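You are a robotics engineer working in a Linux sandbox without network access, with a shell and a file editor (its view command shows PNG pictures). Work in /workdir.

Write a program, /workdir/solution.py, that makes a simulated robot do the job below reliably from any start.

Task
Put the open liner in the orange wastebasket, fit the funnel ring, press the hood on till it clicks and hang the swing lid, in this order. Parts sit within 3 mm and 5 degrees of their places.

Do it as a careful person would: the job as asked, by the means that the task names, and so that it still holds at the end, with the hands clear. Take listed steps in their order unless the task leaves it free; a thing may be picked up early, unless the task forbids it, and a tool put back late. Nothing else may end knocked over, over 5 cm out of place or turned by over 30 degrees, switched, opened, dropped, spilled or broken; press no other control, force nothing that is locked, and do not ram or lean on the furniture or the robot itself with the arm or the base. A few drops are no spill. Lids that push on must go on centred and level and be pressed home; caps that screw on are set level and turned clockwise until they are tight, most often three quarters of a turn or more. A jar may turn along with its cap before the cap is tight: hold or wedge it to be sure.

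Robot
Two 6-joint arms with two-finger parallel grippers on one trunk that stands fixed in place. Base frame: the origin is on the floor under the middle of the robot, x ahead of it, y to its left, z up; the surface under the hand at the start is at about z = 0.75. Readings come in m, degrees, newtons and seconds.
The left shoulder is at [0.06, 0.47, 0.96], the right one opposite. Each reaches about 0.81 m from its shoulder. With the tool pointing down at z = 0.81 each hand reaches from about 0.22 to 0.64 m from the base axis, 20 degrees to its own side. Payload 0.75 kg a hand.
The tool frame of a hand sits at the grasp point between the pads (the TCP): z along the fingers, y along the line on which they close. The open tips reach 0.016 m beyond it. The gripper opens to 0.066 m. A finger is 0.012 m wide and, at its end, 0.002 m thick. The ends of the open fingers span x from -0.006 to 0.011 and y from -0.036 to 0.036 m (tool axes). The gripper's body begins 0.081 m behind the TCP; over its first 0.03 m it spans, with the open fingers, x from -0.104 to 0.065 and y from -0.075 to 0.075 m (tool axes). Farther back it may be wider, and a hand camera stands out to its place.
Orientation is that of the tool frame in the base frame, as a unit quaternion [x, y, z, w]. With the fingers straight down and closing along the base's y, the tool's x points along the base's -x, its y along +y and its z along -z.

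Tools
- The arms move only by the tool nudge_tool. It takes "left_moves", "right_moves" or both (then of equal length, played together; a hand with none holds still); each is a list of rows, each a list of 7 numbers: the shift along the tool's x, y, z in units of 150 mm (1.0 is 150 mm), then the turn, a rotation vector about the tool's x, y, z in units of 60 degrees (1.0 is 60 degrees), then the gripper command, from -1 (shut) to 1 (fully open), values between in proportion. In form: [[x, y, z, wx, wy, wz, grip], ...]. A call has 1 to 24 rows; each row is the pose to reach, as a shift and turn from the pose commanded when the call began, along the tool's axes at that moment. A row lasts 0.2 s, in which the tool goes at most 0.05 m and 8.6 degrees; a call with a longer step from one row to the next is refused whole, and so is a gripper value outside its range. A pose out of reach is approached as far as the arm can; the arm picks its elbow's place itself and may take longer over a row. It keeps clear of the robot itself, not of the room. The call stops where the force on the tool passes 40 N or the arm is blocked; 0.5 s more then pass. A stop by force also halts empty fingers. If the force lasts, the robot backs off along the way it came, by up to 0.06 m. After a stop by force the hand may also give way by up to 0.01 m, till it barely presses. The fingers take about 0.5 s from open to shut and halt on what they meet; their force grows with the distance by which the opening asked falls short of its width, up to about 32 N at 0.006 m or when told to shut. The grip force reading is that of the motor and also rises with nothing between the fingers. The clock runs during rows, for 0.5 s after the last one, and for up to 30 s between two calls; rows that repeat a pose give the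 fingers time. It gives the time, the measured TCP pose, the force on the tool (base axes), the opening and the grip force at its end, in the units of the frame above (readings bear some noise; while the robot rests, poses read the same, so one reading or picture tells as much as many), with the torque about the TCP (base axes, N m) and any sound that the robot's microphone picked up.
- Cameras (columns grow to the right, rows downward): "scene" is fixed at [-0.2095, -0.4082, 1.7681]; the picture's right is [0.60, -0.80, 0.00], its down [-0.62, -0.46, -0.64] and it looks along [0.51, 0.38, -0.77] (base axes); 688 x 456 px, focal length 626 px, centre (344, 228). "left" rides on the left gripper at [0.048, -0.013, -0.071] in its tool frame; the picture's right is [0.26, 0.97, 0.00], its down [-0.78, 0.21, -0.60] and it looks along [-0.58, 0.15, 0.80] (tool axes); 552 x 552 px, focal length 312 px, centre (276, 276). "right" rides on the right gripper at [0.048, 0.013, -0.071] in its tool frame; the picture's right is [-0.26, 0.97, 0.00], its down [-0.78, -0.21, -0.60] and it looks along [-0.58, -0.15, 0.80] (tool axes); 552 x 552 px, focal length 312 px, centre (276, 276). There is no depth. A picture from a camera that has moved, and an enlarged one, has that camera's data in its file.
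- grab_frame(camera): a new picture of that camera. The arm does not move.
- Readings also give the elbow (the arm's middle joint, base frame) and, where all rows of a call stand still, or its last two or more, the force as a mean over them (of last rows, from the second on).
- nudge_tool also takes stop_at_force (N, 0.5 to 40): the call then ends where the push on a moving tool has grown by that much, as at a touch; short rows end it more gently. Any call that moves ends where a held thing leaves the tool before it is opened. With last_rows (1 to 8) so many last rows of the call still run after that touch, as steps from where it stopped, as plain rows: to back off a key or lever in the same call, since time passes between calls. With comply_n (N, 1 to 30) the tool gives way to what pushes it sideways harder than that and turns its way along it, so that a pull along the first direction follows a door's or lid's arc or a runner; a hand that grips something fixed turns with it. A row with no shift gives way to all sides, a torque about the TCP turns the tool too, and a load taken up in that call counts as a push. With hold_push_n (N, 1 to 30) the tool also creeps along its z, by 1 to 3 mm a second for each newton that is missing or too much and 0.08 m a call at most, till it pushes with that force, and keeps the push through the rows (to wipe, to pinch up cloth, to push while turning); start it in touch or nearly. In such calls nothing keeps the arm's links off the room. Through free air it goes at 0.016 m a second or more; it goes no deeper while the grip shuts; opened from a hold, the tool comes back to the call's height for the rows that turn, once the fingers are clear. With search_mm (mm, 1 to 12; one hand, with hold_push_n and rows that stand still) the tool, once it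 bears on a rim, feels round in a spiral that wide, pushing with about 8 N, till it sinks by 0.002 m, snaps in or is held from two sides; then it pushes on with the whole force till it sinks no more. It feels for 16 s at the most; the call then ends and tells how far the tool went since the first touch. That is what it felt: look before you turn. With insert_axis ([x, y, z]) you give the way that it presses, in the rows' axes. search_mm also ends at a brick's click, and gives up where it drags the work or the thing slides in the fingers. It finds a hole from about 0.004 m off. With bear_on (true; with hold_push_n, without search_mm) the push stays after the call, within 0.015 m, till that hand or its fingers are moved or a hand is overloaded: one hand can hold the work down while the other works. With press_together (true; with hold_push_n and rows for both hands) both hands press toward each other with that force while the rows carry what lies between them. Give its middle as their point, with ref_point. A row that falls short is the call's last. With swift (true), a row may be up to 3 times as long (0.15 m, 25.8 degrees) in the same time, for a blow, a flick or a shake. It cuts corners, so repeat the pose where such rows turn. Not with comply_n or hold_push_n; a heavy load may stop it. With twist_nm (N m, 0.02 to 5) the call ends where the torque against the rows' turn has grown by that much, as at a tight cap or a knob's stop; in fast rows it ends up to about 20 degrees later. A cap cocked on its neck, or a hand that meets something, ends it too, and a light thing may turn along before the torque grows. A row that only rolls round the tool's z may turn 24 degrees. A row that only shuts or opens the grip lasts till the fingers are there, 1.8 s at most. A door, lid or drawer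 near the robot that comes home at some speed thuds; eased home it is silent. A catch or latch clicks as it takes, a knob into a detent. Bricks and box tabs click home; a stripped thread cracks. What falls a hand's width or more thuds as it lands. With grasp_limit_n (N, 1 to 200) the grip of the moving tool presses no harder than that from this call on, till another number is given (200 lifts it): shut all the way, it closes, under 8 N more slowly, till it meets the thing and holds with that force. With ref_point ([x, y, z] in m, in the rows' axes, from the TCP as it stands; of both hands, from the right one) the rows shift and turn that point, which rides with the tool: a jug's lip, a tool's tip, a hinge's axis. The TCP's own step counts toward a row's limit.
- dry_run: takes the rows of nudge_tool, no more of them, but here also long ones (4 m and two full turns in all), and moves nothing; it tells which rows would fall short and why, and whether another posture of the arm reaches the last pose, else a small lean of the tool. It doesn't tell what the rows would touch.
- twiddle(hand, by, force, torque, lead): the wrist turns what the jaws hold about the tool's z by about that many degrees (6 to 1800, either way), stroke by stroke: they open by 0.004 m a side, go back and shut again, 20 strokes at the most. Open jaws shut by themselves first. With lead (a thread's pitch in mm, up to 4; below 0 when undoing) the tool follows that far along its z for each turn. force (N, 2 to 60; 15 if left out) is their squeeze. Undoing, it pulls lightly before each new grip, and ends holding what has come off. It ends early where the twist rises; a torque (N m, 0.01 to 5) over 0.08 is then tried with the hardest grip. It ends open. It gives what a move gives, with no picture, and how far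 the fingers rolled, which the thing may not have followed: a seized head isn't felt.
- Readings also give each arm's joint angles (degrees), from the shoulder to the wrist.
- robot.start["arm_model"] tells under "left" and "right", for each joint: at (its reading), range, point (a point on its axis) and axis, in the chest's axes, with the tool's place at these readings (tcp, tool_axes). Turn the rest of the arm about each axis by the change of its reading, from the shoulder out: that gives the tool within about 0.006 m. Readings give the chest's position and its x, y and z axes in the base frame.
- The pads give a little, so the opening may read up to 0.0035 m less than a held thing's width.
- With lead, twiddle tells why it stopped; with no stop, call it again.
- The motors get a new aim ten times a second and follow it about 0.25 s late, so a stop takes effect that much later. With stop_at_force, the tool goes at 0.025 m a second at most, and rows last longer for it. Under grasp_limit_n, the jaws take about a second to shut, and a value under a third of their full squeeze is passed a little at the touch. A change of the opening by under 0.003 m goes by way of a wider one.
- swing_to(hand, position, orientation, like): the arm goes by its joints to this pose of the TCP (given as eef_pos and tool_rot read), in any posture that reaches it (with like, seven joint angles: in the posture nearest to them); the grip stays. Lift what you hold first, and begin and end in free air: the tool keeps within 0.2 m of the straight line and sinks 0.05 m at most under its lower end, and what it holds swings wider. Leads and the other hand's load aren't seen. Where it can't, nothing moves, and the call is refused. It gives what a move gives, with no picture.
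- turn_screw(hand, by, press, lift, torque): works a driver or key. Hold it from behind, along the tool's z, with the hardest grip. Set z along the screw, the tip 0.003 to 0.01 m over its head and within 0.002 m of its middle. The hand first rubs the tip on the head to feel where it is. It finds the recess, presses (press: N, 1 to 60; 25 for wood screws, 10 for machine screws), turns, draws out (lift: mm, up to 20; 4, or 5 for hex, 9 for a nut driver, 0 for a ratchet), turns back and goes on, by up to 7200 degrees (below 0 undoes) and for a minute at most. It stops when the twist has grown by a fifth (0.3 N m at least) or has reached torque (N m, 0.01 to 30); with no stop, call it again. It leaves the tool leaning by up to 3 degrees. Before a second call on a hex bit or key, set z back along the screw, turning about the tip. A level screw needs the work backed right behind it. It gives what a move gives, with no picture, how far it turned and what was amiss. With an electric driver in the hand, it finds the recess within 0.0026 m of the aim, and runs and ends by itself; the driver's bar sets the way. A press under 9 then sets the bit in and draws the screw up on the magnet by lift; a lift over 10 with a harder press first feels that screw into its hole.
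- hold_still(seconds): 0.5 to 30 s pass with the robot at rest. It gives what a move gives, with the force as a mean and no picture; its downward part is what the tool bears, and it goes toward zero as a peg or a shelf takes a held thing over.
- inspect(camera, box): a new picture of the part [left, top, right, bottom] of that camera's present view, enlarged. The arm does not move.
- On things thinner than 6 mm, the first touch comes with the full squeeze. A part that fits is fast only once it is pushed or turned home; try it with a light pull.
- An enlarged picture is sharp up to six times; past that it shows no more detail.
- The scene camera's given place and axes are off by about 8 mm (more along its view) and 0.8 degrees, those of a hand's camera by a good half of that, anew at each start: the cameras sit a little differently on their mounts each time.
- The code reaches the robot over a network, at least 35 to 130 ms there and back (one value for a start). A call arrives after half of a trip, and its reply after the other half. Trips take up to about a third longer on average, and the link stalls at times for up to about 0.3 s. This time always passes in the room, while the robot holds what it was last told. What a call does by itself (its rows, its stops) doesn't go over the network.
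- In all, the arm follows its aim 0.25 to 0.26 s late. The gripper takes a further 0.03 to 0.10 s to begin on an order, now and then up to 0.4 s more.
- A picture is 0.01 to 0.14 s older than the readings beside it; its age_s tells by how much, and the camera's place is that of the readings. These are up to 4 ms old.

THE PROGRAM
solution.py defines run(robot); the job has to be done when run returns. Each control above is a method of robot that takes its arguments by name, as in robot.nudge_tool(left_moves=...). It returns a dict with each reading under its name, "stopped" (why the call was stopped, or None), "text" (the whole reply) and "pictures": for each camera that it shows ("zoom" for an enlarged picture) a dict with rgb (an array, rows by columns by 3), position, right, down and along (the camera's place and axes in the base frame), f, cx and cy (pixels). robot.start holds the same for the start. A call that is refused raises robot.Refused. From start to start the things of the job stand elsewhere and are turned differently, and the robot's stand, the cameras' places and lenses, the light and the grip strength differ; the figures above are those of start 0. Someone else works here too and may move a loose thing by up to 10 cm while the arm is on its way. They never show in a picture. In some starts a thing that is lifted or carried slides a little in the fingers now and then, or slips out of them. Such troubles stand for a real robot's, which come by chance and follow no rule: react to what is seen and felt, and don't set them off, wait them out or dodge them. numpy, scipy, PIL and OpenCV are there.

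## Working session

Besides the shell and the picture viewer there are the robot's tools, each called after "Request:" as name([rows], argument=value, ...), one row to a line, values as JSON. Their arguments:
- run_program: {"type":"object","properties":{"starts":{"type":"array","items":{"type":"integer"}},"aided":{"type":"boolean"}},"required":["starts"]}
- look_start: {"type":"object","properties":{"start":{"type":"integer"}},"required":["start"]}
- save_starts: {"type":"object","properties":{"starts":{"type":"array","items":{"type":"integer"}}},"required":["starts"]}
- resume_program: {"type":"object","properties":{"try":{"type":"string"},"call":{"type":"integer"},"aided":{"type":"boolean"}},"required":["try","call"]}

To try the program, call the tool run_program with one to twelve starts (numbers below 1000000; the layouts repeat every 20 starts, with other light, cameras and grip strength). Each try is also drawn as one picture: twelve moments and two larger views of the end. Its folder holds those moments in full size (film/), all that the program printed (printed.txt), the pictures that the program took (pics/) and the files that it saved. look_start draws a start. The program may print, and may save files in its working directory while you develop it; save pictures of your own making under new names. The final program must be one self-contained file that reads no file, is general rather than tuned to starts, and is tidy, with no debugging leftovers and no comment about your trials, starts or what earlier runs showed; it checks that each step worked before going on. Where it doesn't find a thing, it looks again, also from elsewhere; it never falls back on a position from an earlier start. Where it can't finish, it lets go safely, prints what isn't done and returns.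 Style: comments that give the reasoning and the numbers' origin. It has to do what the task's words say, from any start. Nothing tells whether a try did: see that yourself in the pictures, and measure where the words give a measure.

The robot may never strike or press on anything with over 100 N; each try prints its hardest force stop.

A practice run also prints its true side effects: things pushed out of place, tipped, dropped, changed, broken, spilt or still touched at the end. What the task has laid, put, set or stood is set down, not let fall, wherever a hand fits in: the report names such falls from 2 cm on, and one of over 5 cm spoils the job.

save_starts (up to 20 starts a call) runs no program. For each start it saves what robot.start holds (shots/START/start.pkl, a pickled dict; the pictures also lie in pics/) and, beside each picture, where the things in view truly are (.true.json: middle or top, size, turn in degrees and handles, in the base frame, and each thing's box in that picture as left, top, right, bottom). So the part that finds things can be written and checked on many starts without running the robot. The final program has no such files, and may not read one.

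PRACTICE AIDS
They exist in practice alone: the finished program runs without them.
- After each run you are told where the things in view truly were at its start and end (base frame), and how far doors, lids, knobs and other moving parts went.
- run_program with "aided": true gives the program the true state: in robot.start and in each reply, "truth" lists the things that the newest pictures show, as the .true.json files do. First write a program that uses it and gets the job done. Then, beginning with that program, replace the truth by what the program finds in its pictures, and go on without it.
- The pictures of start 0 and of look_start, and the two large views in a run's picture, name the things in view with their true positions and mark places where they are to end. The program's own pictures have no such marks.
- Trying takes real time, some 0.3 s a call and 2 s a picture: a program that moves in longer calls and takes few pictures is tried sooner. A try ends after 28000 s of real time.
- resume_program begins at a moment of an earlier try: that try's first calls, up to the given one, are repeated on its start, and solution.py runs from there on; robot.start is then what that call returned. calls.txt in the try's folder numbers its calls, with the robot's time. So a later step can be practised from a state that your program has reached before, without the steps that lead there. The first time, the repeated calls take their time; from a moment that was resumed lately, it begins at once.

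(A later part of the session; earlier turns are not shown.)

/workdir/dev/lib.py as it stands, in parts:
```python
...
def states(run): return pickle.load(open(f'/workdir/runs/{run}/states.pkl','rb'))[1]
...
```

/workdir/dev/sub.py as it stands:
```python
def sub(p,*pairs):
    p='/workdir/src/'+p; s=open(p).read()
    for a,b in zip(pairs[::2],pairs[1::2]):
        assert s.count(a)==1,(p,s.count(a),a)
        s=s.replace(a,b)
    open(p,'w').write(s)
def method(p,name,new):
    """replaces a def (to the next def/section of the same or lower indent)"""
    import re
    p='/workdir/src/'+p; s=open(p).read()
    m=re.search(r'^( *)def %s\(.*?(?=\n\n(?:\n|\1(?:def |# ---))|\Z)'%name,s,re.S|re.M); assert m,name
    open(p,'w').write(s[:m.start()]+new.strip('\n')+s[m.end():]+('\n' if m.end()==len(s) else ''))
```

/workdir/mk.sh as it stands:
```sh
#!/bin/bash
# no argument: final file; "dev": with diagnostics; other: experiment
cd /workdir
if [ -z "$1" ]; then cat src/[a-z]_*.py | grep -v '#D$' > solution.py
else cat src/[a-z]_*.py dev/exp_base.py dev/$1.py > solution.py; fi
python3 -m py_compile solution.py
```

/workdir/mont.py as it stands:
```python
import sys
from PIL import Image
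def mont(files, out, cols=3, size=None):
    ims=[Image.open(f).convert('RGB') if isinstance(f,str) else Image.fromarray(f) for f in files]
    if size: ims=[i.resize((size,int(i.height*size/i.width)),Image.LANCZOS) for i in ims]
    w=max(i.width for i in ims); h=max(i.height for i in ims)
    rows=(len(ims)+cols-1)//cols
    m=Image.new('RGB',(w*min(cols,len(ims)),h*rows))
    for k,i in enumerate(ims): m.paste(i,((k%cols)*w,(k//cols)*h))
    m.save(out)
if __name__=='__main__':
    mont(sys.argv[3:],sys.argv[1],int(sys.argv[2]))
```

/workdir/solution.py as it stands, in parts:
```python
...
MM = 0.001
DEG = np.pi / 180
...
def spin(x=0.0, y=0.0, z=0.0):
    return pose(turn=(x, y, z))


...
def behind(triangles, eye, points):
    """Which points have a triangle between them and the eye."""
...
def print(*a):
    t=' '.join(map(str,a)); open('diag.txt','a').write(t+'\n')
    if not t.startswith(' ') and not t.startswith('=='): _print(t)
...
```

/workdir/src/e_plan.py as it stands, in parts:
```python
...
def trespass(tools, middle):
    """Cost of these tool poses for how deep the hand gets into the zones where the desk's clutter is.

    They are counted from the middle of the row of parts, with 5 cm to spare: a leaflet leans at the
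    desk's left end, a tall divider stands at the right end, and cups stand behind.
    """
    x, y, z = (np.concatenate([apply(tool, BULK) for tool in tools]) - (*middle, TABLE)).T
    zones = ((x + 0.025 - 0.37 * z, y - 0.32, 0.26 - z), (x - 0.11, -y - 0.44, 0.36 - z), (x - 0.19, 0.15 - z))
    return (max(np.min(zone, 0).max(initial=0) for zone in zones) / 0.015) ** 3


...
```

```bash
cd /workdir/dev; cat > ed.py <<'E'
from sub import *
sub('e_plan.py','''zones = ((x + 0.025 - 0.37 * z, y - 0.32, 0.26 - z), (x - 0.11, -y - 0.44, 0.36 - z), (x - 0.19, 0.15 - z))''',
'''zones = ((x + 0.025 - 0.37 * z, y - 0.32, 0.26 - z), (x - 0.11, -y - 0.44, 0.36 - z),
             (x - 0.19, y + 0.02, 0.15 - z), (x - 0.31, 0.31 - z))''',
'''a leaflet leans at the
    desk's left end, a tall divider stands at the right end, and cups stand behind.''','''a leaflet leans at the
    desk's left end, a tall divider stands at the right end, cups stand behind, and bottles farther back.''')
E
python3 ed.py; time python3 t_route.py 1 4 5 7 11 12 14 16 17; cd ..; ./mk.sh; cp solution.py /tmp/final_a.py; ./mk.sh dev; python3 dev/t_unused.py; awk 'length>120' /tmp/final_a.py
```

```text
 1  1s
 4 iner l 60,-19/0 l32 t -95 c19 |  lid l 0,0/0 l 8 t   6 c2 + l 0,0/0 l40 t  78 c7 31s
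 5 iner l -28,46/0 l40 t  39 c22 3s
 7 iner l 33,46/0 l32 t  -1 c13 | ring r 62,0/35 l16 t -46 c11 | hood r 61,0/0 l 0 t  72 c0 !div14 45s
11 ring r 65,0/30 l 0 t  99 c12 12s
12 iner l 46,46/0 l 0 t   7 c0 + r -43,46/0 l 8 t -89 c5 8s
14  1s
16  2s
17 iner l 60,-23/0 l24 t -73 c12 | hood r 61,0/0 l 0 t  69 c0 + l 61,0/0 l40 t  20 c6 !div8 5s
unused toolT
unused resume
unused __getattr__
unused persistent_id
persistent_id {'s'}
unused persistent_load
persistent_load {'s'}
undefined set()
real	0m58.126s
user	1m51.115s
sys	0m0.605s
```

```bash
cd /workdir; ./mk.sh; python3 dev/t_unused.py; awk 'length>120' solution.py; cat dev/s.sh
```

```text
undefined set()
#!/bin/bash
# s.sh RUN... : summary
for r in "$@"; do echo "#### $r"; grep -v 'seen \|relocate\|  post\|landed\|  @\|confirm\|  fit \|tint\|width' /workdir/runs/$r/diag.txt | awk '/in hand/{skip=1;next} /TRUE/{if(skip){skip=0;next}} /  miss/{n++;next} /  push/{skip=1;p=$0;next} {if(n){printf "(%d looks)",n;n=0}; if(p){print p;p=""}; print}' | sed 's/ basket \[0\.[0-9]*, .*//; s/  */ /g' | cut -c1-150; done
```

Request:
run_program(starts=[305,312,313,302,319,316])

```text
start 305: the program ran to its end; ended at 836 s after 388 calls; force stops 0; side effects: none; picture: runs/042_start305/film.png
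truly, at the start (base frame, m): open liner middle [0.42, 0.105, 0.808]; funnel ring middle [0.53, -0.297, 0.762], turned -60.0 degrees; swing lid middle [0.404, 0.283, 0.772], turned -82.0 degrees; basket hood middle [0.441, -0.502, 0.778], turned 81.0 degrees; orange wastebasket middle [0.463, -0.069, 0.825], turned 132.0 degrees; sponge middle [0.7, -0.44, 0.766]
truly, at the end (base frame, m): open liner middle [0.462, -0.067, 0.812]; funnel ring middle [0.462, -0.068, 0.89], turned -49.0 degrees; swing lid middle [0.462, -0.068, 0.931], turned -49.0 degrees; basket hood middle [0.462, -0.068, 0.916], turned 132.0 degrees
truly, parts that move: spray bottle trigger turns from 0 (shut) to 20 (open) degrees: -0 at the start, -0 to -0 on the way, -0 at the end
Done.

start 312: the program ran to its end; ended at 786 s after 384 calls; force stops 0; side effects: none; picture: runs/042_start312/film.png
truly, at the start (base frame, m): open liner middle [0.37, 0.105, 0.808]; desk bin top [0.341, -0.09, 0.754], turned 11.0 degrees; funnel ring middle [0.42, -0.305, 0.762], turned 24.0 degrees; swing lid middle [0.314, 0.299, 0.772], turned -21.0 degrees; basket hood middle [0.406, -0.535, 0.778], turned 146.0 degrees; orange wastebasket middle [0.341, -0.09, 0.825], turned 11.0 degrees; sponge middle [0.65, -0.44, 0.766]; spray bottle trigger middle [0.813, -0.44, 0.975], turned to -0.0 degrees (shut 0.0, open 20.0); paper cup middle [0.67, 0.02, 0.806], turned -90.0 degrees; spare bin bag middle [0.612, 0.176, 0.757]
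truly, at the end (base frame, m): open liner middle [0.343, -0.09, 0.812]; funnel ring middle [0.341, -0.089, 0.89], turned 10.0 degrees; swing lid middle [0.343, -0.089, 0.931], turned -169.0 degrees; basket hood middle [0.341, -0.09, 0.916], turned -170.0 degrees; basket leaflet middle [0.521, 0.487, 0.857], turned -87.0 degrees
truly, parts that move: spray bottle trigger turns from 0 (shut) to 20 (open) degrees: -0 at the start, -0 to -0 on the way, -0 at the end
Done.

start 313: the program ran to its end; ended at 822 s after 395 calls; force stops 0; side effects: none; picture: runs/042_start313/film.png
truly, at the start (base frame, m): open liner middle [0.37, 0.055, 0.808]; desk bin top [0.404, -0.097, 0.754], turned -169.0 degrees; funnel ring middle [0.407, -0.354, 0.762], turned -143.0 degrees; swing lid middle [0.364, 0.17, 0.772], turned 2.0 degrees; basket hood middle [0.404, -0.568, 0.778], turned 159.0 degrees; orange wastebasket middle [0.404, -0.097, 0.825], turned -169.0 degrees; spare bin bag middle [0.612, 0.126, 0.757]; paper cup middle [0.67, -0.03, 0.806], turned -90.0 degrees
truly, at the end (base frame, m): open liner middle [0.405, -0.1, 0.812]; funnel ring middle [0.403, -0.098, 0.89], turned -169.0 degrees; swing lid middle [0.405, -0.097, 0.931], turned 11.0 degrees; basket hood middle [0.403, -0.098, 0.916], turned -169.0 degrees; basket leaflet middle [0.467, 0.442, 0.857], turned -91.0 degrees
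truly, parts that move: spray bottle trigger turns from 0 (shut) to 20 (open) degrees: -0 at the start, -0 to -0 on the way, -0 at the end
Trouble: the funnel ring is not where it was.
Done.

start 302: the program ran to its end; ended at 787 s after 374 calls; force stops 0; side effects: none; picture: runs/042_start302/film.png
truly, at the start (base frame, m): open liner middle [0.37, 0.155, 0.808]; funnel ring middle [0.405, -0.25, 0.762], turned -119.0 degrees; swing lid middle [0.414, 0.287, 0.772], turned -8.0 degrees; basket hood middle [0.413, -0.466, 0.778], turned 66.0 degrees; orange wastebasket middle [0.445, -0.03, 0.825], turned -90.0 degrees; spare bin bag middle [0.612, 0.226, 0.757]; paper cup middle [0.67, 0.07, 0.806], turned -90.0 degrees
truly, at the end (base frame, m): open liner middle [0.445, -0.029, 0.812]; funnel ring middle [0.444, -0.03, 0.89], turned -88.0 degrees; swing lid middle [0.445, -0.031, 0.931], turned 92.0 degrees; basket hood middle [0.445, -0.03, 0.916], turned 92.0 degrees; basket leaflet middle [0.524, 0.526, 0.857], turned -88.0 degrees
truly, parts that move: spray bottle trigger turns from 0 (shut) to 20 (open) degrees: -0 at the start, -0 to -0 on the way, -0 at the end
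Trouble: the hood is not where it was.
Done.

start 319: the program ran to its end; ended at 777 s after 386 calls; force stops 0; side effects: none; picture: runs/042_start319/film.png
truly, at the start (base frame, m): open liner middle [0.32, 0.105, 0.808]; desk bin top [0.344, -0.057, 0.754], turned -104.0 degrees; funnel ring middle [0.337, -0.281, 0.762], turned -39.0 degrees; swing lid middle [0.27, 0.293, 0.772], turned 110.0 degrees; basket hood middle [0.328, -0.543, 0.778], turned 121.0 degrees; orange wastebasket middle [0.344, -0.057, 0.825], turned -104.0 degrees; sponge middle [0.6, -0.44, 0.766]; spray bottle trigger middle [0.763, -0.44, 0.975], turned to -0.0 degrees (shut 0.0, open 20.0); paper cup middle [0.62, 0.02, 0.806], turned -90.0 degrees; spare bin bag middle [0.562, 0.176, 0.757]; cleaning cloth middle [0.7, -0.182, 0.753], its own corners [[0.562, -0.062, 0.753], [0.58, -0.318, 0.753], [0.837, -0.302, 0.754], [0.821, -0.044, 0.755]], 100% lying open; spray bottle middle [0.8, -0.44, 0.885], turned 0.0 degrees
truly, at the end (base frame, m): funnel ring middle [0.345, -0.058, 0.89], turned -105.0 degrees; swing lid middle [0.345, -0.058, 0.931], turned 75.0 degrees; basket hood middle [0.345, -0.058, 0.916], turned -105.0 degrees; basket leaflet middle [0.466, 0.501, 0.857], turned -79.0 degrees
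truly, parts that move: spray bottle trigger turns from 0 (shut) to 20 (open) degrees: -0 at the start, -0 to -0 on the way, -0 at the end
Done.

start 316: the program ran to its end; ended at 855 s after 398 calls; force stops 0; side effects: none; picture: runs/042_start316/film.png
truly, at the start (base frame, m): open liner middle [0.32, 0.205, 0.808]; desk bin top [0.32, 0.033, 0.754], turned 56.0 degrees; funnel ring middle [0.381, -0.215, 0.762], turned 166.0 degrees; swing lid middle [0.296, 0.324, 0.772], turned 1.0 degrees; basket hood middle [0.364, -0.389, 0.778], turned 6.0 degrees; orange wastebasket middle [0.32, 0.033, 0.825], turned 56.0 degrees; sponge middle [0.6, -0.34, 0.766]; paper cup middle [0.62, 0.12, 0.806], turned -90.0 degrees
truly, at the end (base frame, m): funnel ring middle [0.321, 0.032, 0.89], turned 56.0 degrees; swing lid middle [0.321, 0.034, 0.931], turned 56.0 degrees; basket hood middle [0.32, 0.032, 0.916], turned 56.0 degrees; basket leaflet middle [0.422, 0.571, 0.857], turned -99.0 degrees
Trouble: the swing lid is not where it was.
Done.
```

```bash
cd /workdir/dev; cp ../solution.py /workdir/good_042.py; cat > t_end.py <<'E'
from lib import *
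for f in sorted(glob.glob('/workdir/runs/0[3-9][0-9]*/log.pkl')):
    run=f.split('/')[3]
    if run<sys.argv[1]: continue
    log=pickle.load(open(f,'rb')); S=[(k,l) for k,l,b in states(run) if l=='complete']
    if len(S)<4: continue
    def rel(lo,hi,name):
        out=[]
        for n,kw,r in log[lo:hi]:
            T={t['name']:t for t in r.get('truth') or []}
            if name in T and 'orange wastebasket' in T:
                b=T['orange wastebasket']; out.append(np.r_[(spin(z=-b['yaw']*DEG)[:3,:3]@(np.array(T[name]['centre'])-b['centre']))[:2]/MM,T[name].get('tilt',0)])
        return np.array(out)
    def last(name,n=1):
        r=rel(S[1][0],None,name); return r[-n:].mean(0) if len(r) else np.full(3,np.nan)
    a=rel(S[1][0]-3,S[1][0]+20,'open liner'); b=rel(S[2][0],None,'open liner')
    if not len(a): continue
    print(run,'liner acc',a.mean(0)[:2].round(1),'later',b.mean(0)[:2].round(1) if len(b) else None,'ring',last('funnel ring')[:2].round(1),'hood',last('basket hood')[:2].round(1),'lid',last('swing lid').round(1))
E
python3 t_end.py 039
```

```text
039_start155 liner acc [ 1.2 -0.7] later [-0.3 -1.7] ring [0. 0.] hood [0. 0.] lid [0. 0. 1.]
039_start156 liner acc [-2.8  0.5] later [-2.7 -0.6] ring [0. 0.] hood [0. 0.] lid [ 1.4 -0.3  0. ]
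039_start158 liner acc [-0.7 -1.2] later [-0.7 -1.8] ring [-1.  -0.3] hood [0. 0.] lid [0. 0. 0.]
039_start167 liner acc [-1.1 -1.9] later [-1.3 -0.7] ring [ 1.  -0.1] hood [0. 0.] lid [0.1 1.  0. ]
039_start174 liner acc [-0.8  1.2] later [0.3 1.3] ring [-0.2 -1. ] hood [0. 0.] lid [ 1.  -0.2  1. ]
040_start159 liner acc [-0.7 -1.2] later [-0.9 -0.5] ring [-1.  -0.3] hood [0. 0.] lid [1.  0.3 0. ]
040_start160 liner acc [-1. -1.] later [-0.4 -1. ] ring [0. 0.] hood [0. 0.] lid [-1.  1.  0.]
040_start161 liner acc [ 1.7 -1.1] later [ 1.8 -1.3] ring [0. 0.] hood [0. 0.] lid [ 2.2 -0.4  0. ]
040_start162 liner acc [-1. -1.] later [-0.  -1.7] ring [-0. -1.] hood [0. 0.] lid [-1. -1.  0.]
040_start183 liner acc [-0.6 -1.3] later [-0.9 -2.1] ring [-1.  -0.3] hood [0. 0.] lid [ 177.5 -361.9    0. ]
040_start203 liner acc [ 0.4 -0.9] later [-0.7 -0.8] ring [0. 0.] hood [0. 0.] lid [0.9 0.4 0. ]
041_start164 liner acc [ 2.  -0.9] later [2.  0.2] ring [0. 0.] hood [0. 0.] lid [1. 0. 0.]
041_start165 liner acc [0.6 2.1] later [0.3 2.4] ring [0. 0.] hood [0. 0.] lid [0.7 0.7 0. ]
041_start166 liner acc [1.1 2.8] later [2.2 0.2] ring [0. 0.] hood [0. 0.] lid [0. 0. 0.]
041_start168 liner acc [ 2.2 -0.2] later [1.7 0.7] ring [0. 0.] hood [0. 0.] lid [1.9 0.7 0. ]
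041_start169 liner acc [-0.5  1.9] later [-0.3  1.7] ring [0. 0.] hood [0. 0.] lid [-0.2  1.   0. ]
041_start170 liner acc [0.9 0.5] later [0.5 1.1] ring [0. 0.] hood [0. 0.] lid [ 1.4 -0.3  0. ]
041_start171 liner acc [-0.7  1.2] later [-0.3  0.1] ring [-1.   0.2] hood [0. 0.] lid [ 1.  -0.2  0. ]
041_start172 liner acc [ 1.  -0.2] later [1.1 0.3] ring [-0.8  1.2] hood [0. 0.] lid [ 1.  -0.2  0. ]
041_start173 liner acc [-2.6  2.5] later [-2.3  1.9] ring [-0.2 -1. ] hood [0. 0.] lid [-1.   0.2  0. ]
041_start175 liner acc [1.9 0.5] later [ 1.6 -1.3] ring [0. 0.] hood [0. 0.] lid [0. 0. 0.]
041_start177 liner acc [ 1.6 -1.6] later [ 1.1 -1.4] ring [-0.3 -0.9] hood [0. 0.] lid [ 1.9 -0.7  0. ]
041_start223 liner acc [ 1.7 -1.5] later [ 1.5 -1.2] ring [0. 0.] hood [0. 0.] lid [-1.3  0.6  0. ]
```

View /workdir/runs/042_start313/film.png

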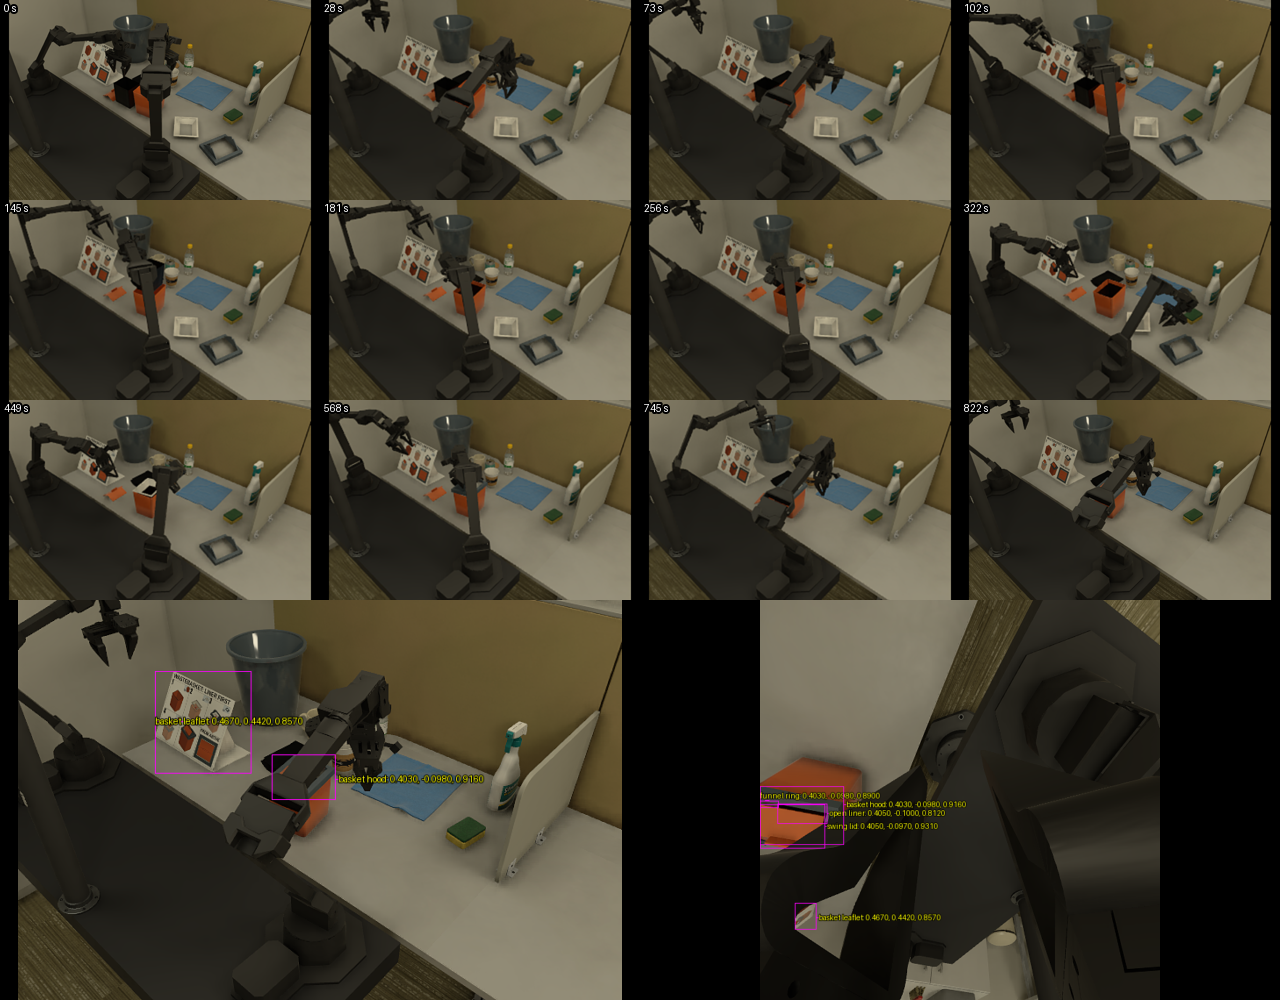

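```bash
cd /workdir; ./mk.sh dev
```

```text
(no output)
```

Request:
run_program(starts=[333,323,314,306], aided=true)

```text
start 333: the program ran to its end; ended at 1308 s after 631 calls; force stops 0; side effects: none; picture: runs/043_start333/film.png
truly, at the start (base frame, m): open liner middle [0.37, 0.055, 0.808]; desk bin top [0.404, -0.097, 0.754], turned -169.0 degrees; funnel ring middle [0.407, -0.354, 0.762], turned -143.0 degrees; swing lid middle [0.364, 0.17, 0.772], turned 2.0 degrees; basket hood middle [0.404, -0.568, 0.778], turned 159.0 degrees; orange wastebasket middle [0.404, -0.097, 0.825], turned -169.0 degrees; spare bin bag middle [0.612, 0.126, 0.757]; paper cup middle [0.67, -0.03, 0.806], turned -90.0 degrees
truly, at the end (base frame, m): open liner middle [0.406, -0.097, 0.812]; desk bin top [0.404, -0.097, 0.754], turned -169.0 degrees; funnel ring middle [0.457, -0.277, 0.762], turned -148.0 degrees; swing lid middle [0.364, 0.17, 0.772], turned 2.0 degrees; basket hood middle [0.404, -0.568, 0.778], turned 159.0 degrees; basket leaflet middle [0.467, 0.442, 0.857], turned -91.0 degrees
truly, parts that move: spray bottle trigger turns from 0 (shut) to 20 (open) degrees: -0 at the start, -0 to -0 on the way, -0 at the end
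Trouble: the funnel ring and the basket do not show as they should.
Trouble: the funnel ring is not where it was.
Trouble: the funnel ring and the basket do not show as they should.
Trouble: the funnel ring and the basket do not show as they should.
Trouble: the funnel ring and the basket do not show as they should.
Trouble: the funnel ring and the basket do not show as they should.
Trouble: the funnel ring and the basket do not show as they should.
Trouble: the funnel ring and the basket do not show as they should.
Giving up: the funnel ring is not in place after 8 tries.
Not done: funnel ring, hood, swing lid
cpu 152

start 323: the program ran to its end; ended at 1182 s after 587 calls; force stops 0; side effects: none; picture: runs/043_start323/film.png
truly, at the start (base frame, m): open liner middle [0.47, 0.055, 0.808]; desk bin top [0.484, -0.098, 0.754], turned 159.0 degrees; funnel ring middle [0.545, -0.323, 0.762], turned -2.0 degrees; swing lid middle [0.426, 0.306, 0.772], turned 95.0 degrees; basket hood middle [0.504, -0.537, 0.778], turned -53.0 degrees; orange wastebasket middle [0.484, -0.098, 0.825], turned 159.0 degrees
truly, at the end (base frame, m): open liner middle [0.486, -0.096, 0.812]; funnel ring middle [0.484, -0.097, 0.89], turned -23.0 degrees; swing lid middle [0.485, -0.097, 0.931], turned -23.0 degrees; basket hood middle [0.484, -0.097, 0.916], turned -23.0 degrees
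The hood sits askew; once more.
Done.
cpu 114

start 314: the program ran to its end; ended at 976 s after 474 calls; force stops 0; side effects: none; picture: runs/043_start314/film.png
truly, at the start (base frame, m): open liner middle [0.42, 0.205, 0.808]; funnel ring middle [0.475, -0.243, 0.762], turned -111.0 degrees; swing lid middle [0.369, 0.393, 0.772], turned -86.0 degrees; basket hood middle [0.497, -0.476, 0.778], turned -88.0 degrees; orange wastebasket middle [0.451, 0.008, 0.825], turned 12.0 degrees; paper cup middle [0.72, 0.12, 0.806], turned -90.0 degrees
truly, at the end (base frame, m): open liner middle [0.451, 0.008, 0.812]; funnel ring middle [0.451, 0.008, 0.89], turned -168.0 degrees; swing lid middle [0.453, 0.008, 0.931], turned -168.0 degrees; basket hood middle [0.451, 0.008, 0.916], turned 12.0 degrees
truly, parts that move: spray bottle trigger turns from 0 (shut) to 20 (open) degrees: -0 at the start, -0 to -0 on the way, -0 at the end
Trouble: the funnel ring is not where it was.
Done.
cpu 95

start 306: the program ran to its end; ended at 1101 s after 505 calls; force stops 0; side effects: none; picture: runs/043_start306/film.png
truly, at the start (base frame, m): open liner middle [0.47, 0.205, 0.808]; funnel ring middle [0.481, -0.193, 0.762], turned -83.0 degrees; swing lid middle [0.443, 0.426, 0.772], turned 96.0 degrees; basket hood middle [0.487, -0.398, 0.778], turned 76.0 degrees; orange wastebasket middle [0.572, 0.012, 0.825], turned 111.0 degrees
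truly, at the end (base frame, m): open liner middle [0.563, 0.003, 0.814]; funnel ring middle [0.567, 0.004, 0.89], turned -71.0 degrees; swing lid middle [0.568, 0.005, 0.931], turned 109.0 degrees; basket hood middle [0.567, 0.004, 0.916], turned 109.0 degrees
truly, parts that move: spray bottle trigger turns from 0 (shut) to 20 (open) degrees: -0 at the start, -0 to -0 on the way, -0 at the end
The liner stays 6 mm off the middle.
Trouble: the hood is not where it was.
Done.
cpu 113
```

```bash
cd /workdir; grep -v 'seen \|relocate\|  post\|  @' runs/043_start333/diag.txt | cut -c1-190 | sed -n 1,110p
```

```text
== liner ['r -40,46/0 l16 t -81 c9'] 92.2
  confirm 0.87/263 [3.0 0.5 2.5 | 0.5 0.1 0.1]
  confirm 0.97/252 [0.2 0.1 1.0 | 0.0 -0.2 0.2]
  confirm 0.98/212 [0.4 -0.4 1.0 | -0.2 -0.2 0.2]
  landed [1.0 -0.6 1.3 | -0.0 0.3 0.2]
  width 0.0016 33.0
  fit 1 of 1 0.71/269 0.91/199 0.87/214 0.92/172 cam [0.5 0.2 -0.3 | 0.0 0.1 -0.1] basket [-0.1 -0.3 -0.0 | -0.0 -0.0 0.1]
  tint 0.82
  in hand [-2.0 19.7 -5.7 | 7.9 -0.0 2.5] at [-3.1 17.1 176.3 | 8.2 -0.3 3.1] 0.0016
   TRUE liner [  2.6  -7.6 161. ] yaw  tilt  0 1.066 basket [0.404, -0.097, 0.825] -169.0
  miss [-5.1 17.8 13.1 | 5.2 -0.2 3.1]
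  fit 1 of 1 0.87/250 0.93/171 0.77/265 0.92/197 cam [-0.1 0.1 -0.4 | -0.0 -0.0 0.0] basket [-0.0 -0.1 -0.0 | -0.0 -0.0 0.0]
  tint 0.90
  in hand [-0.1 20.5 -5.8 | 8.2 -1.3 4.1] at [4.7 2.6 161.9 | 3.7 -1.3 1.8] 0.0016
   TRUE liner [ -4.9   1.  148. ] yaw  tilt  0 1.05 basket [0.404, -0.097, 0.825] -169.0
  miss [2.7 2.6 -0.5 | 0.7 -1.2 1.8]
  fit 1 of 1 0.98/108 0.95/147 cam [1.5 -1.4 5.2 | -0.1 0.1 -0.1] basket [0.4 0.7 0.0 | -0.0 0.0 -0.2]
  tint 0.80
  above left [2.2 -2.5 -0.0 | 0.0 -0.0 -0.3]
  fit 1 of 1 0.99/108 1.00/171 cam [-1.4 -1.2 2.4 | -0.2 -0.0 -0.1] basket [0.0 -0.6 0.0 | 0.1 0.0 0.0]
  tint 0.98
  above right [1.2 -1.3 -0.0 | -0.1 -0.0 -0.5]
  sits [1.7 -1.9 -0.0 | -0.0 -0.0 -0.4]
   TRUE liner [ -1.6   2.3 -13. ] yaw  tilt  0 0.886 basket [0.404, -0.097, 0.825] -169.0
== nudge right 0 2.1 [5.1 2.4 -53.8 | -12.5 -10.9 178.7] 229.3
  confirm 0.98/106 [-0.0 -0.9 1.8 | 0.3 0.1 -0.0]
  gauge 0.036 0.1
   TRUE liner [ -2.9   0.6 -13. ] yaw  tilt  0 0.887 basket [0.404, -0.097, 0.825] -169.0
  fit 1 of 1 0.98/108 1.00/170 cam [-0.9 -0.8 2.5 | -0.3 -0.0 -0.1] basket [-0.1 -0.5 0.0 | 0.0 -0.0 -0.1]
  tint 0.98
  above right [1.9 0.3 -0.0 | -0.0 0.0 -0.1]
  fit 1 of 1 0.99/108 0.93/148 cam [1.5 -1.7 4.9 | -0.0 0.1 0.0] basket [0.2 0.6 0.0 | -0.0 0.0 -0.1]
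  tint 0.81
  above left [3.1 -1.0 -0.0 | 0.0 -0.0 0.0]
  sits [2.5 -0.4 -0.0 | -0.0 -0.0 -0.0]
   TRUE liner [ -2.9   0.6 -13. ] yaw  tilt  0 0.886 basket [0.404, -0.097, 0.825] -169.0
== nudge right 1 2.4 [0.1 2.4 -41.8 | 7.0 8.0 0.5] 304.4
  confirm 0.78/193 [1.5 0.4 0.2 | -0.2 0.3 0.0]
  confirm 0.95/185 [1.8 -1.6 3.6 | 0.2 0.1 0.1]
  gauge 0.036 0.0
   TRUE liner [ -0.8   1.2 -13. ] yaw  tilt  0 0.887 basket [0.404, -0.097, 0.825] -169.0
  fit 1 of 1 0.98/108 0.96/146 cam [1.0 -1.7 5.0 | -0.2 0.2 0.1] basket [0.1 0.5 0.0 | -0.0 0.0 -0.0]
  tint 0.80
  above left [2.0 -0.8 -0.0 | 0.0 -0.0 0.2]
  fit 1 of 1 0.98/108 1.00/171 cam [-1.0 -1.2 2.2 | -0.3 -0.1 0.0] basket [-0.1 -0.7 0.0 | 0.1 -0.0 0.1]
  tint 0.98
  above right [0.8 0.4 -0.0 | -0.0 0.0 0.1]
  sits [1.4 -0.2 -0.0 | -0.0 0.0 0.2]
   TRUE liner [ -2.    0.4 -13. ] yaw  tilt  0 0.886 basket [0.404, -0.097, 0.825] -169.0
== funnel ring ['r 0,47/40 l 0 t -26 c1'] 376.7
  confirm 0.97/263 [0.7 -0.9 0.8 | -0.0 -0.0 0.2]
  confirm 0.97/238 [-0.1 0.4 -1.0 | -0.0 -0.0 -0.2]
  landed [0.9 -0.2 0.3 | -0.1 0.4 -0.0]
  width 0.0048 33.1
  fit 1 of 1 0.84/396 0.97/267 0.88/425 0.87/248 0.97/160 0.55/206 cam [3.2 -2.1 1.3 | 0.2 -0.7 -0.5] basket [-0.0 0.1 0.1 | -0.0 0.0 -0.1]
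  tint 0.00
Trouble: the funnel ring and the basket do not show as they should.
== funnel ring ['r 0,47/40 l 0 t -26 c1'] 516.0
  confirm 0.06/265 [0.1 -0.4 -0.4 | -0.0 0.0 -0.0]
  confirm 0.15/192 [-1.7 21.5 7.1 | 0.7 -0.3 2.7]
Trouble: the funnel ring is not where it was.
== funnel ring ['r 0,47/40 l 0 t -24 c1'] 573.2
  confirm 0.97/266 [0.2 -0.1 -0.0 | 0.1 -0.0 0.1]
  confirm 0.97/239 [0.2 0.2 -0.2 | -0.1 -0.0 -0.0]
  landed [0.4 -0.2 0.0 | -0.0 -0.0 0.1]
  width 0.0048 32.9
  fit 1 of 1 0.83/398 0.96/268 0.86/428 0.83/247 0.92/160 0.69/204 cam [3.3 1.0 2.2 | 0.2 -0.5 -0.0] basket [-0.1 0.3 0.1 | -0.0 0.0 -0.0]
  tint 0.00
Trouble: the funnel ring and the basket do not show as they should.
== funnel ring ['r 0,47/40 l 0 t -24 c1'] 702.1
  confirm 0.97/263 [0.2 -0.1 0.1 | -0.1 0.0 0.1]
  confirm 0.97/239 [0.1 0.4 -0.2 | 0.1 -0.1 0.0]
  landed [0.7 -0.2 -0.2 | 0.1 0.0 0.1]
  width 0.005 32.9
  fit 1 of 1 0.83/396 0.94/264 0.86/420 0.87/247 0.94/161 0.59/205 cam [3.6 1.9 1.7 | 0.2 -0.6 -0.4] basket [-0.1 0.2 0.1 | -0.0 0.0 -0.1]
  tint 0.00
Trouble: the funnel ring and the basket do not show as they should.
== funnel ring ['r 0,47/40 l 0 t -23 c1'] 827.3
  confirm 0.96/266 [0.2 0.1 -0.2 | 0.0 0.1 0.0]
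  confirm 0.97/237 [0.2 0.3 -0.2 | 0.1 0.0 -0.1]
  confirm 0.97/238 [0.2 -0.0 0.1 | -0.0 -0.2 0.1]
  landed [0.2 0.1 0.4 | -0.2 -0.0 0.2]
  width 0.0048 32.3
  fit 1 of 1 0.83/395 0.96/265 0.84/418 0.83/247 0.72/159 0.87/205 cam [2.0 2.9 1.7 | 0.6 -0.3 -0.0] basket [-0.2 0.3 0.1 | -0.0 0.0 -0.0]
  tint 0.00
Trouble: the funnel ring and the basket do not show as they should.
== funnel ring ['r 0,47/40 l 0 t -23 c1'] 953.3
  confirm 0.97/264 [0.4 0.2 -0.2 | 0.0 0.0 0.2]
  confirm 0.97/235 [0.3 0.2 -0.1 | 0.1 -0.0 -0.0]
  landed [-0.2 -0.9 0.2 | 0.2 -0.1 0.2]
  width 0.0048 32.9
  fit 1 of 1 0.84/396 0.97/267 0.85/425 0.85/247 0.78/159 0.89/205 cam [1.5 2.1 1.8 | 0.1 -0.0 0.2] basket [-0.2 0.3 0.1 | -0.1 0.0 -0.1]
  tint 0.00
Trouble: the funnel ring and the basket do not show as they should.
== funnel ring ['r 0,47/40 l 0 t -23 c1'] 1075.7
  confirm 0.97/264 [0.1 -0.3 -0.1 | -0.0 0.1 0.1]
  confirm 0.97/239 [0.3 0.2 -0.5 | -0.0 -0.1 -0.1]
  landed [0.2 -0.0 -0.0 | 0.1 0.1 -0.0]
  width 0.005 32.8
  fit 1 of 1 0.85/396 0.95/267 0.83/418 0.81/249 0.98/159 0.57/205 cam [4.1 1.8 1.5 | 0.2 -0.5 -0.6] basket [-0.1 0.3 0.1 | -0.0 0.0 -0.1]
  tint 0.00
Trouble: the funnel ring and the basket do not show as they should.
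== funnel ring ['r 0,47/40 l 0 t -23 c1'] 1204.0
  confirm 0.97/263 [0.4 0.2 -0.1 | 0.1 0.1 -0.0]
  confirm 0.96/236 [0.2 0.2 -0.1 | -0.0 -0.2 0.1]
  landed [1.1 -0.7 1.5 | 0.0 0.3 0.3]
  width 0.0046 33.0
  fit 1 of 1 0.84/394 0.96/266 0.88/417 0.87/249 0.98/155 0.68/203 cam [3.3 1.2 2.5 | 0.0 -0.3 -0.3] basket [-0.1 0.2 0.1 | -0.0 0.0 -0.0]
  tint 0.00
Trouble: the funnel ring and the basket do not show as they should.
```

```bash
cd /workdir; grep -v 'seen \|relocate\|  post' runs/043_start306/diag.txt | cut -c1-190 | sed -n 1,110p; grep -h -A2 "above" runs/043_start3{23,14}/diag.txt | grep -v "fit\|tint\|^--" | cut -c1-120
```

```text
  @ 24 complete
== liner ['l 28,46/0 l40 t  18 c18'] 75.3
  @ 31 pick
  confirm 0.98/171 [-3.6 2.0 3.1 | -0.5 -0.6 -0.2]
  confirm 0.92/98 [0.8 0.3 2.2 | 0.3 0.1 -0.1]
  confirm 0.29/34 [1.3 -1.4 -0.3 | 0.2 0.1 -0.0]
  confirm 0.97/34 [5.1 -4.3 -0.1 | 0.1 0.2 5.6]
  landed [1.1 1.4 0.6 | -3.5 -0.1 4.3]
  width 0.0015 33.0
  @ 49 insert
  fit 1 of 1 0.97/201 0.86/194 0.85/199 0.94/192 cam [0.7 0.1 -0.2 | -0.1 0.1 -0.0] basket [0.1 -0.3 -0.0 | 0.0 0.0 -0.1]
  tint 0.91
  in hand [0.8 22.8 -12.9 | 13.6 1.1 4.3] at [3.0 19.5 172.9 | 13.1 1.4 4.5] 0.0015
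   TRUE liner [  4.4   5.8 157. ] yaw  tilt  0 1.066 basket [0.572, 0.012, 0.825] 111.0
  miss [5.0 20.1 9.5 | 10.1 1.5 4.4]
  fit 1 of 1 0.98/172 0.93/190 0.96/254 0.88/195 cam [-0.3 0.0 0.2 | -0.0 -0.0 0.0] basket [-0.1 0.1 -0.0 | 0.0 -0.0 -0.0]
  tint 1.00
  in hand [-0.3 25.8 -14.0 | 15.0 1.1 4.0] at [-3.1 2.7 161.3 | 4.5 -0.0 -0.3] 0.0015
   TRUE liner [ -3.9  -1.7 148. ] yaw  tilt  0 1.05 basket [0.572, 0.012, 0.825] 111.0
  miss [-1.1 2.7 -1.1 | 1.5 -0.0 -0.3]
  @ 71 release
  @ 75 inspect
  fit 1 of 1 1.00/108 1.00/176 cam [1.0 -0.7 1.2 | 0.1 -0.1 -0.0] basket [-0.1 -0.3 0.0 | -0.0 0.0 0.0]
  tint 0.98
  above right [3.4 6.8 0.0 | 0.0 -0.0 -1.0]
  fit 1 of 1 0.99/108 0.96/157 cam [-1.8 -3.6 6.7 | -0.1 0.2 -0.2] basket [0.4 0.5 0.0 | -0.1 0.0 0.1]
  tint 0.94
  above left [2.8 7.0 -0.0 | 0.1 -0.0 -0.8]
  sits [3.1 6.9 -0.0 | 0.1 -0.0 -0.9]
   TRUE liner [  3.4   6.2 -13. ] yaw  tilt  0 0.886 basket [0.572, 0.012, 0.825] 111.0
== nudge right 1 3.5 [1.0 2.4 -41.8 | 6.8 32.0 2.0] 208.4
  confirm 0.94/174 [-0.4 0.2 1.5 | -0.3 -0.0 -0.0]
  gauge 0.0361 0.1
   TRUE liner [  0.7   5.1 -13. ] yaw  tilt  0 0.887 basket [0.57, 0.009, 0.825] 109.0
  @ 111 inspect
  fit 1 of 1 0.99/108 0.97/156 cam [-3.2 -2.5 6.5 | -0.1 0.3 -1.4] basket [-0.2 1.1 0.0 | -0.1 -0.0 -1.0]
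  tint 0.95
  above left [0.4 5.1 -0.0 | 0.1 0.0 -2.5]
  fit 1 of 1 1.00/108 0.99/177 cam [0.3 -1.6 1.6 | 0.4 -0.0 -0.8] basket [-0.3 0.1 0.0 | -0.0 0.0 -0.5]
  tint 0.99
  above right [1.1 5.0 0.0 | 0.0 -0.0 -2.6]
  sits [0.7 5.1 -0.0 | 0.1 0.0 -2.5]
   TRUE liner [  0.7   5.1 -13. ] yaw  tilt  0 0.886 basket [0.57, 0.009, 0.825] 109.0
== nudge right 1 2.1 [1.0 2.4 -41.8 | 6.8 32.0 2.0] 292.3
  confirm 0.95/202 [-1.9 1.5 1.1 | -0.4 -0.0 -0.7]
  gauge 0.0359 0.0
   TRUE liner [  0.8   6.  -13. ] yaw  tilt  0 0.886 basket [0.568, 0.007, 0.825] 107.0
  @ 146 inspect
  fit 1 of 1 1.00/108 0.97/176 cam [0.9 -3.1 1.6 | 0.4 -0.1 -1.1] basket [-0.5 0.9 0.0 | -0.1 0.0 -1.1]
  tint 0.99
  above right [1.5 5.7 0.0 | 0.1 -0.0 -2.0]
  fit 1 of 1 0.99/108 0.99/157 cam [-3.2 -2.3 6.3 | 0.1 0.0 -0.9] basket [-0.3 1.0 0.0 | -0.1 -0.0 -0.4]
  tint 0.95
  above left [0.6 5.8 -0.0 | 0.1 0.0 -2.0]
  sits [1.0 5.7 -0.0 | 0.1 0.0 -2.0]
   TRUE liner [  0.5   5.1 -13. ] yaw  tilt  0 0.886 basket [0.567, 0.007, 0.825] 107.0
The liner stays 6 mm off the middle.
  @ 158 complete
== funnel ring ['r 0,47/40 l 8 t  11 c5'] 375.0
  @ 166 pick
  confirm 0.97/276 [0.2 0.4 0.2 | 0.2 -0.2 -0.0]
  confirm 0.93/246 [0.3 -0.1 0.2 | 0.1 0.1 0.0]
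  landed [0.2 -0.1 0.4 | 0.2 0.0 -0.3]
  width 0.0049 32.8
  @ 183 insert
  fit 1 of 1 0.77/309 0.77/269 0.78/370 0.68/266 0.86/180 1.00/96 cam [-0.1 -1.8 -1.5 | -0.1 -0.1 0.4] basket [-0.1 -0.1 0.1 | 0.1 -0.2 -0.0]
  tint 0.87
  in hand [-2.4 6.8 -11.0 | 11.7 -0.9 -0.7] at [1.7 2.6 91.3 | 11.2 -0.9 -0.3] 0.0038
   TRUE funnel ring [  1.   -0.3 155. ] yaw 0.0 tilt 12 0  basket [0.567, 0.007, 0.825] 107.0
  miss [1.7 14.0 68.2 | -0.1 -0.9 -0.2]
  fit 1 of 1 0.77/401 0.87/175 0.77/330 0.96/179 0.83/179 0.98/59 cam [0.5 -0.4 0.8 | -0.3 -0.0 0.0] basket [0.1 0.1 0.1 | -0.1 -0.1 -0.0]
  tint 0.75
  in hand [-1.1 7.3 -11.4 | 11.7 -0.8 -0.6] at [2.0 3.9 18.3 | 11.7 0.2 0.3] 0.0038
   TRUE funnel ring [ 0.  0. 82.] yaw 1.0 tilt 12 0  basket [0.567, 0.007, 0.825] 107.0
  miss [2.0 0.7 -4.2 | -0.1 0.2 0.3]
  fit 1 of 1 0.81/329 0.93/192 0.75/401 0.86/188 0.85/179 0.87/62 cam [0.0 0.9 -0.2 | -0.1 -0.1 0.1] basket [0.1 0.0 0.1 | -0.0 -0.0 -0.0]
  tint 0.76
  in hand [-0.4 7.4 -10.8 | 11.7 -0.9 -0.7] at [0.3 3.5 23.7 | 11.9 -0.2 -0.3] 0.0038
   TRUE funnel ring [-2.2 -0.4 87. ] yaw 0.0 tilt 12 0  basket [0.567, 0.007, 0.825] 107.0
  miss [0.3 1.4 1.1 | -0.0 -0.2 -0.2]
  fit 3 of 1 0.71/404 0.92/168 0.74/348 0.96/167 0.80/169 1.00/52 cam [0.2 -0.4 0.4 | -0.2 -0.1 -0.1] basket [0.8 -0.6 0.1 | -0.1 -0.1 0.0]
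  tint 0.79
  in hand [-0.0 4.3 -6.0 | 6.3 -0.9 -0.6] at [-0.5 2.4 8.8 | 6.6 0.1 0.1] 0.0042
   TRUE funnel ring [-2.2 -0.4 73. ] yaw 0.0 tilt 7 0  basket [0.567, 0.007, 0.825] 107.0
  went in [-0.5 1.1 2.5 | 0.1 0.1 0.1] highest 2.8 [-0.8, -0.9, -0.5]
  @ 219 release
  @ 234 inspect
  fit 3 of 1 0.78/418 0.95/121 0.73/448 0.93/148 cam [0.5 1.5 2.1 | 0.1 -0.1 0.0] basket [-0.6 -0.1 -0.0 | -0.3 0.1 0.2]
  tint 1.00
  sits [3.0 0.6 2.8 | 0.1 0.0 -0.2]
   TRUE funnel ring [ 0.  0. 65.] yaw 0.0 tilt 0 0  basket [0.567, 0.007, 0.825] 107.0
== nudge left 3 3.1 [-1.5 -33.0 -11.0 | -73.2 -0.0 164.4] 537.9
  confirm 0.90/325 [1.4 1.2 3.9 | -0.5 0.5 -0.0]
   TRUE funnel ring [-0.7  1.2 65. ] yaw -1.0 tilt 0 0  basket [0.568, 0.005, 0.825] 107.0
  @ 256 inspect
  fit 1 of 1 0.76/448 0.91/178 0.76/418 0.91/121 cam [0.3 2.5 0.3 | 0.1 -0.0 0.2] basket [-1.9 -0.5 -0.0 | -0.1 0.0 -0.2]
  tint 1.00
  sits [2.6 2.0 2.9 | 0.2 -0.0 -0.9]
   TRUE funnel ring [ 0.3  1.  65. ] yaw -1.0 tilt 0 0  basket [0.568, 0.005, 0.825] 107.0
== nudge left 0 2.7 [-15.9 -33.0 -11.0 | 0.0 48.0 0.0] 596.5
  confirm 0.91/315 [0.5 1.5 3.9 | -0.5 0.4 -0.3]
   TRUE funnel ring [ 0.  0. 65.] yaw 0.0 tilt 0 0  basket [0.568, 0.005, 0.825] 107.0
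  @ 281 inspect
  fit 3 of 3 0.79/418 0.92/119 0.71/448 0.91/140 cam [0.6 1.6 1.6 | 0.2 -0.1 0.0] basket [-0.5 -0.3 -0.0 | -0.1 0.0 0.0]
  tint 1.00
  sits [3.1 0.5 3.0 | 0.2 -0.1 -0.4]
   TRUE funnel ring [ 0.  0. 65.] yaw 0.0 tilt 0 0  basket [0.568, 0.005, 0.825] 107.0
== nudge right 3 3.3 [-3.3 -33.0 -11.0 | -73.2 -0.0 164.4] 656.7
  confirm 0.90/268 [0.1 -0.8 -0.9 | 0.1 0.4 0.1]
   TRUE funnel ring [ 0.  0. 65.] yaw -1.0 tilt 0 0  basket [0.567, 0.004, 0.825] 108.0
  above left [0.7 -2.5 -0.0 | -0.0 -0.1 -1.5]
  above right [0.7 -3.3 -0.0 | 0.0 0.0 -1.5]
  sits [0.7 -2.9 -0.0 | 0.0 -0.0 -1.5]
   TRUE liner [ -0.2  -2.2 -13. ] yaw  tilt  0 0.886 basket [0.484, -0.098, 0.825] 158.0
  above right [1.4 -2.3 -0.0 | 0.0 0.0 -0.4]
  above left [0.1 -1.3 -0.0 | -0.0 0.1 -0.3]
  sits [0.8 -1.8 -0.0 | -0.0 0.0 -0.4]
   TRUE liner [  0.4  -0.9 -13. ] yaw  tilt  0 0.886 basket [0.484, -0.098, 0.825] 158.0
  above left [3.5 0.3 0.0 | 0.0 -0.1 0.5]
  above right [2.2 -1.4 -0.0 | 0.0 0.0 0.3]
  sits [2.9 -0.5 -0.0 | 0.0 -0.1 0.4]
   TRUE liner [  1.3  -0.6 -13. ] yaw  tilt  0 0.886 basket [0.484, -0.098, 0.825] 158.0
  above right [1.3 -0.9 -0.0 | 0.0 0.0 0.7]
  above left [-0.1 1.0 -0.0 | 0.0 0.1 0.8]
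  sits [0.6 0.1 -0.0 | 0.0 0.0 0.7]
   TRUE liner [  0.   0. -13.] yaw  tilt  0 0.886 basket [0.484, -0.098, 0.825] 158.0
  above right [0.9 5.2 -0.0 | -0.0 0.0 -3.0]
  above left [1.6 4.2 -0.0 | -0.0 0.0 -2.9]
  sits [1.3 4.7 -0.0 | -0.0 0.0 -3.0]
   TRUE liner [  1.8   3.7 -13. ] yaw  tilt  0 0.886 basket [0.451, 0.008, 0.825] 12.0
  above left [0.8 -1.2 -0.0 | -0.0 0.0 -2.4]
  above right [-0.0 -0.1 -0.0 | 0.0 0.0 -2.4]
  sits [0.4 -0.7 -0.0 | 0.0 0.0 -2.4]
   TRUE liner [  0.8  -1.2 -13. ] yaw  tilt  0 0.886 basket [0.451, 0.008, 0.825] 12.0
  above right [2.9 1.7 -0.0 | 0.0 0.0 1.0]
  above left [3.4 0.8 -0.0 | -0.0 0.0 1.1]
  sits [3.1 1.3 -0.0 | -0.0 0.0 1.1]
   TRUE liner [  3.1   0.4 -13. ] yaw  tilt  0 0.886 basket [0.451, 0.008, 0.825] 12.0
  above left [-0.4 -0.3 -0.0 | -0.0 0.0 0.8]
  above right [-1.0 0.7 -0.0 | 0.0 -0.0 0.7]
  sits [-0.7 0.2 -0.0 | -0.0 0.0 0.7]
   TRUE liner [  0.   0. -13.] yaw  tilt  0 0.886 basket [0.451, 0.008, 0.825] 12.0
```

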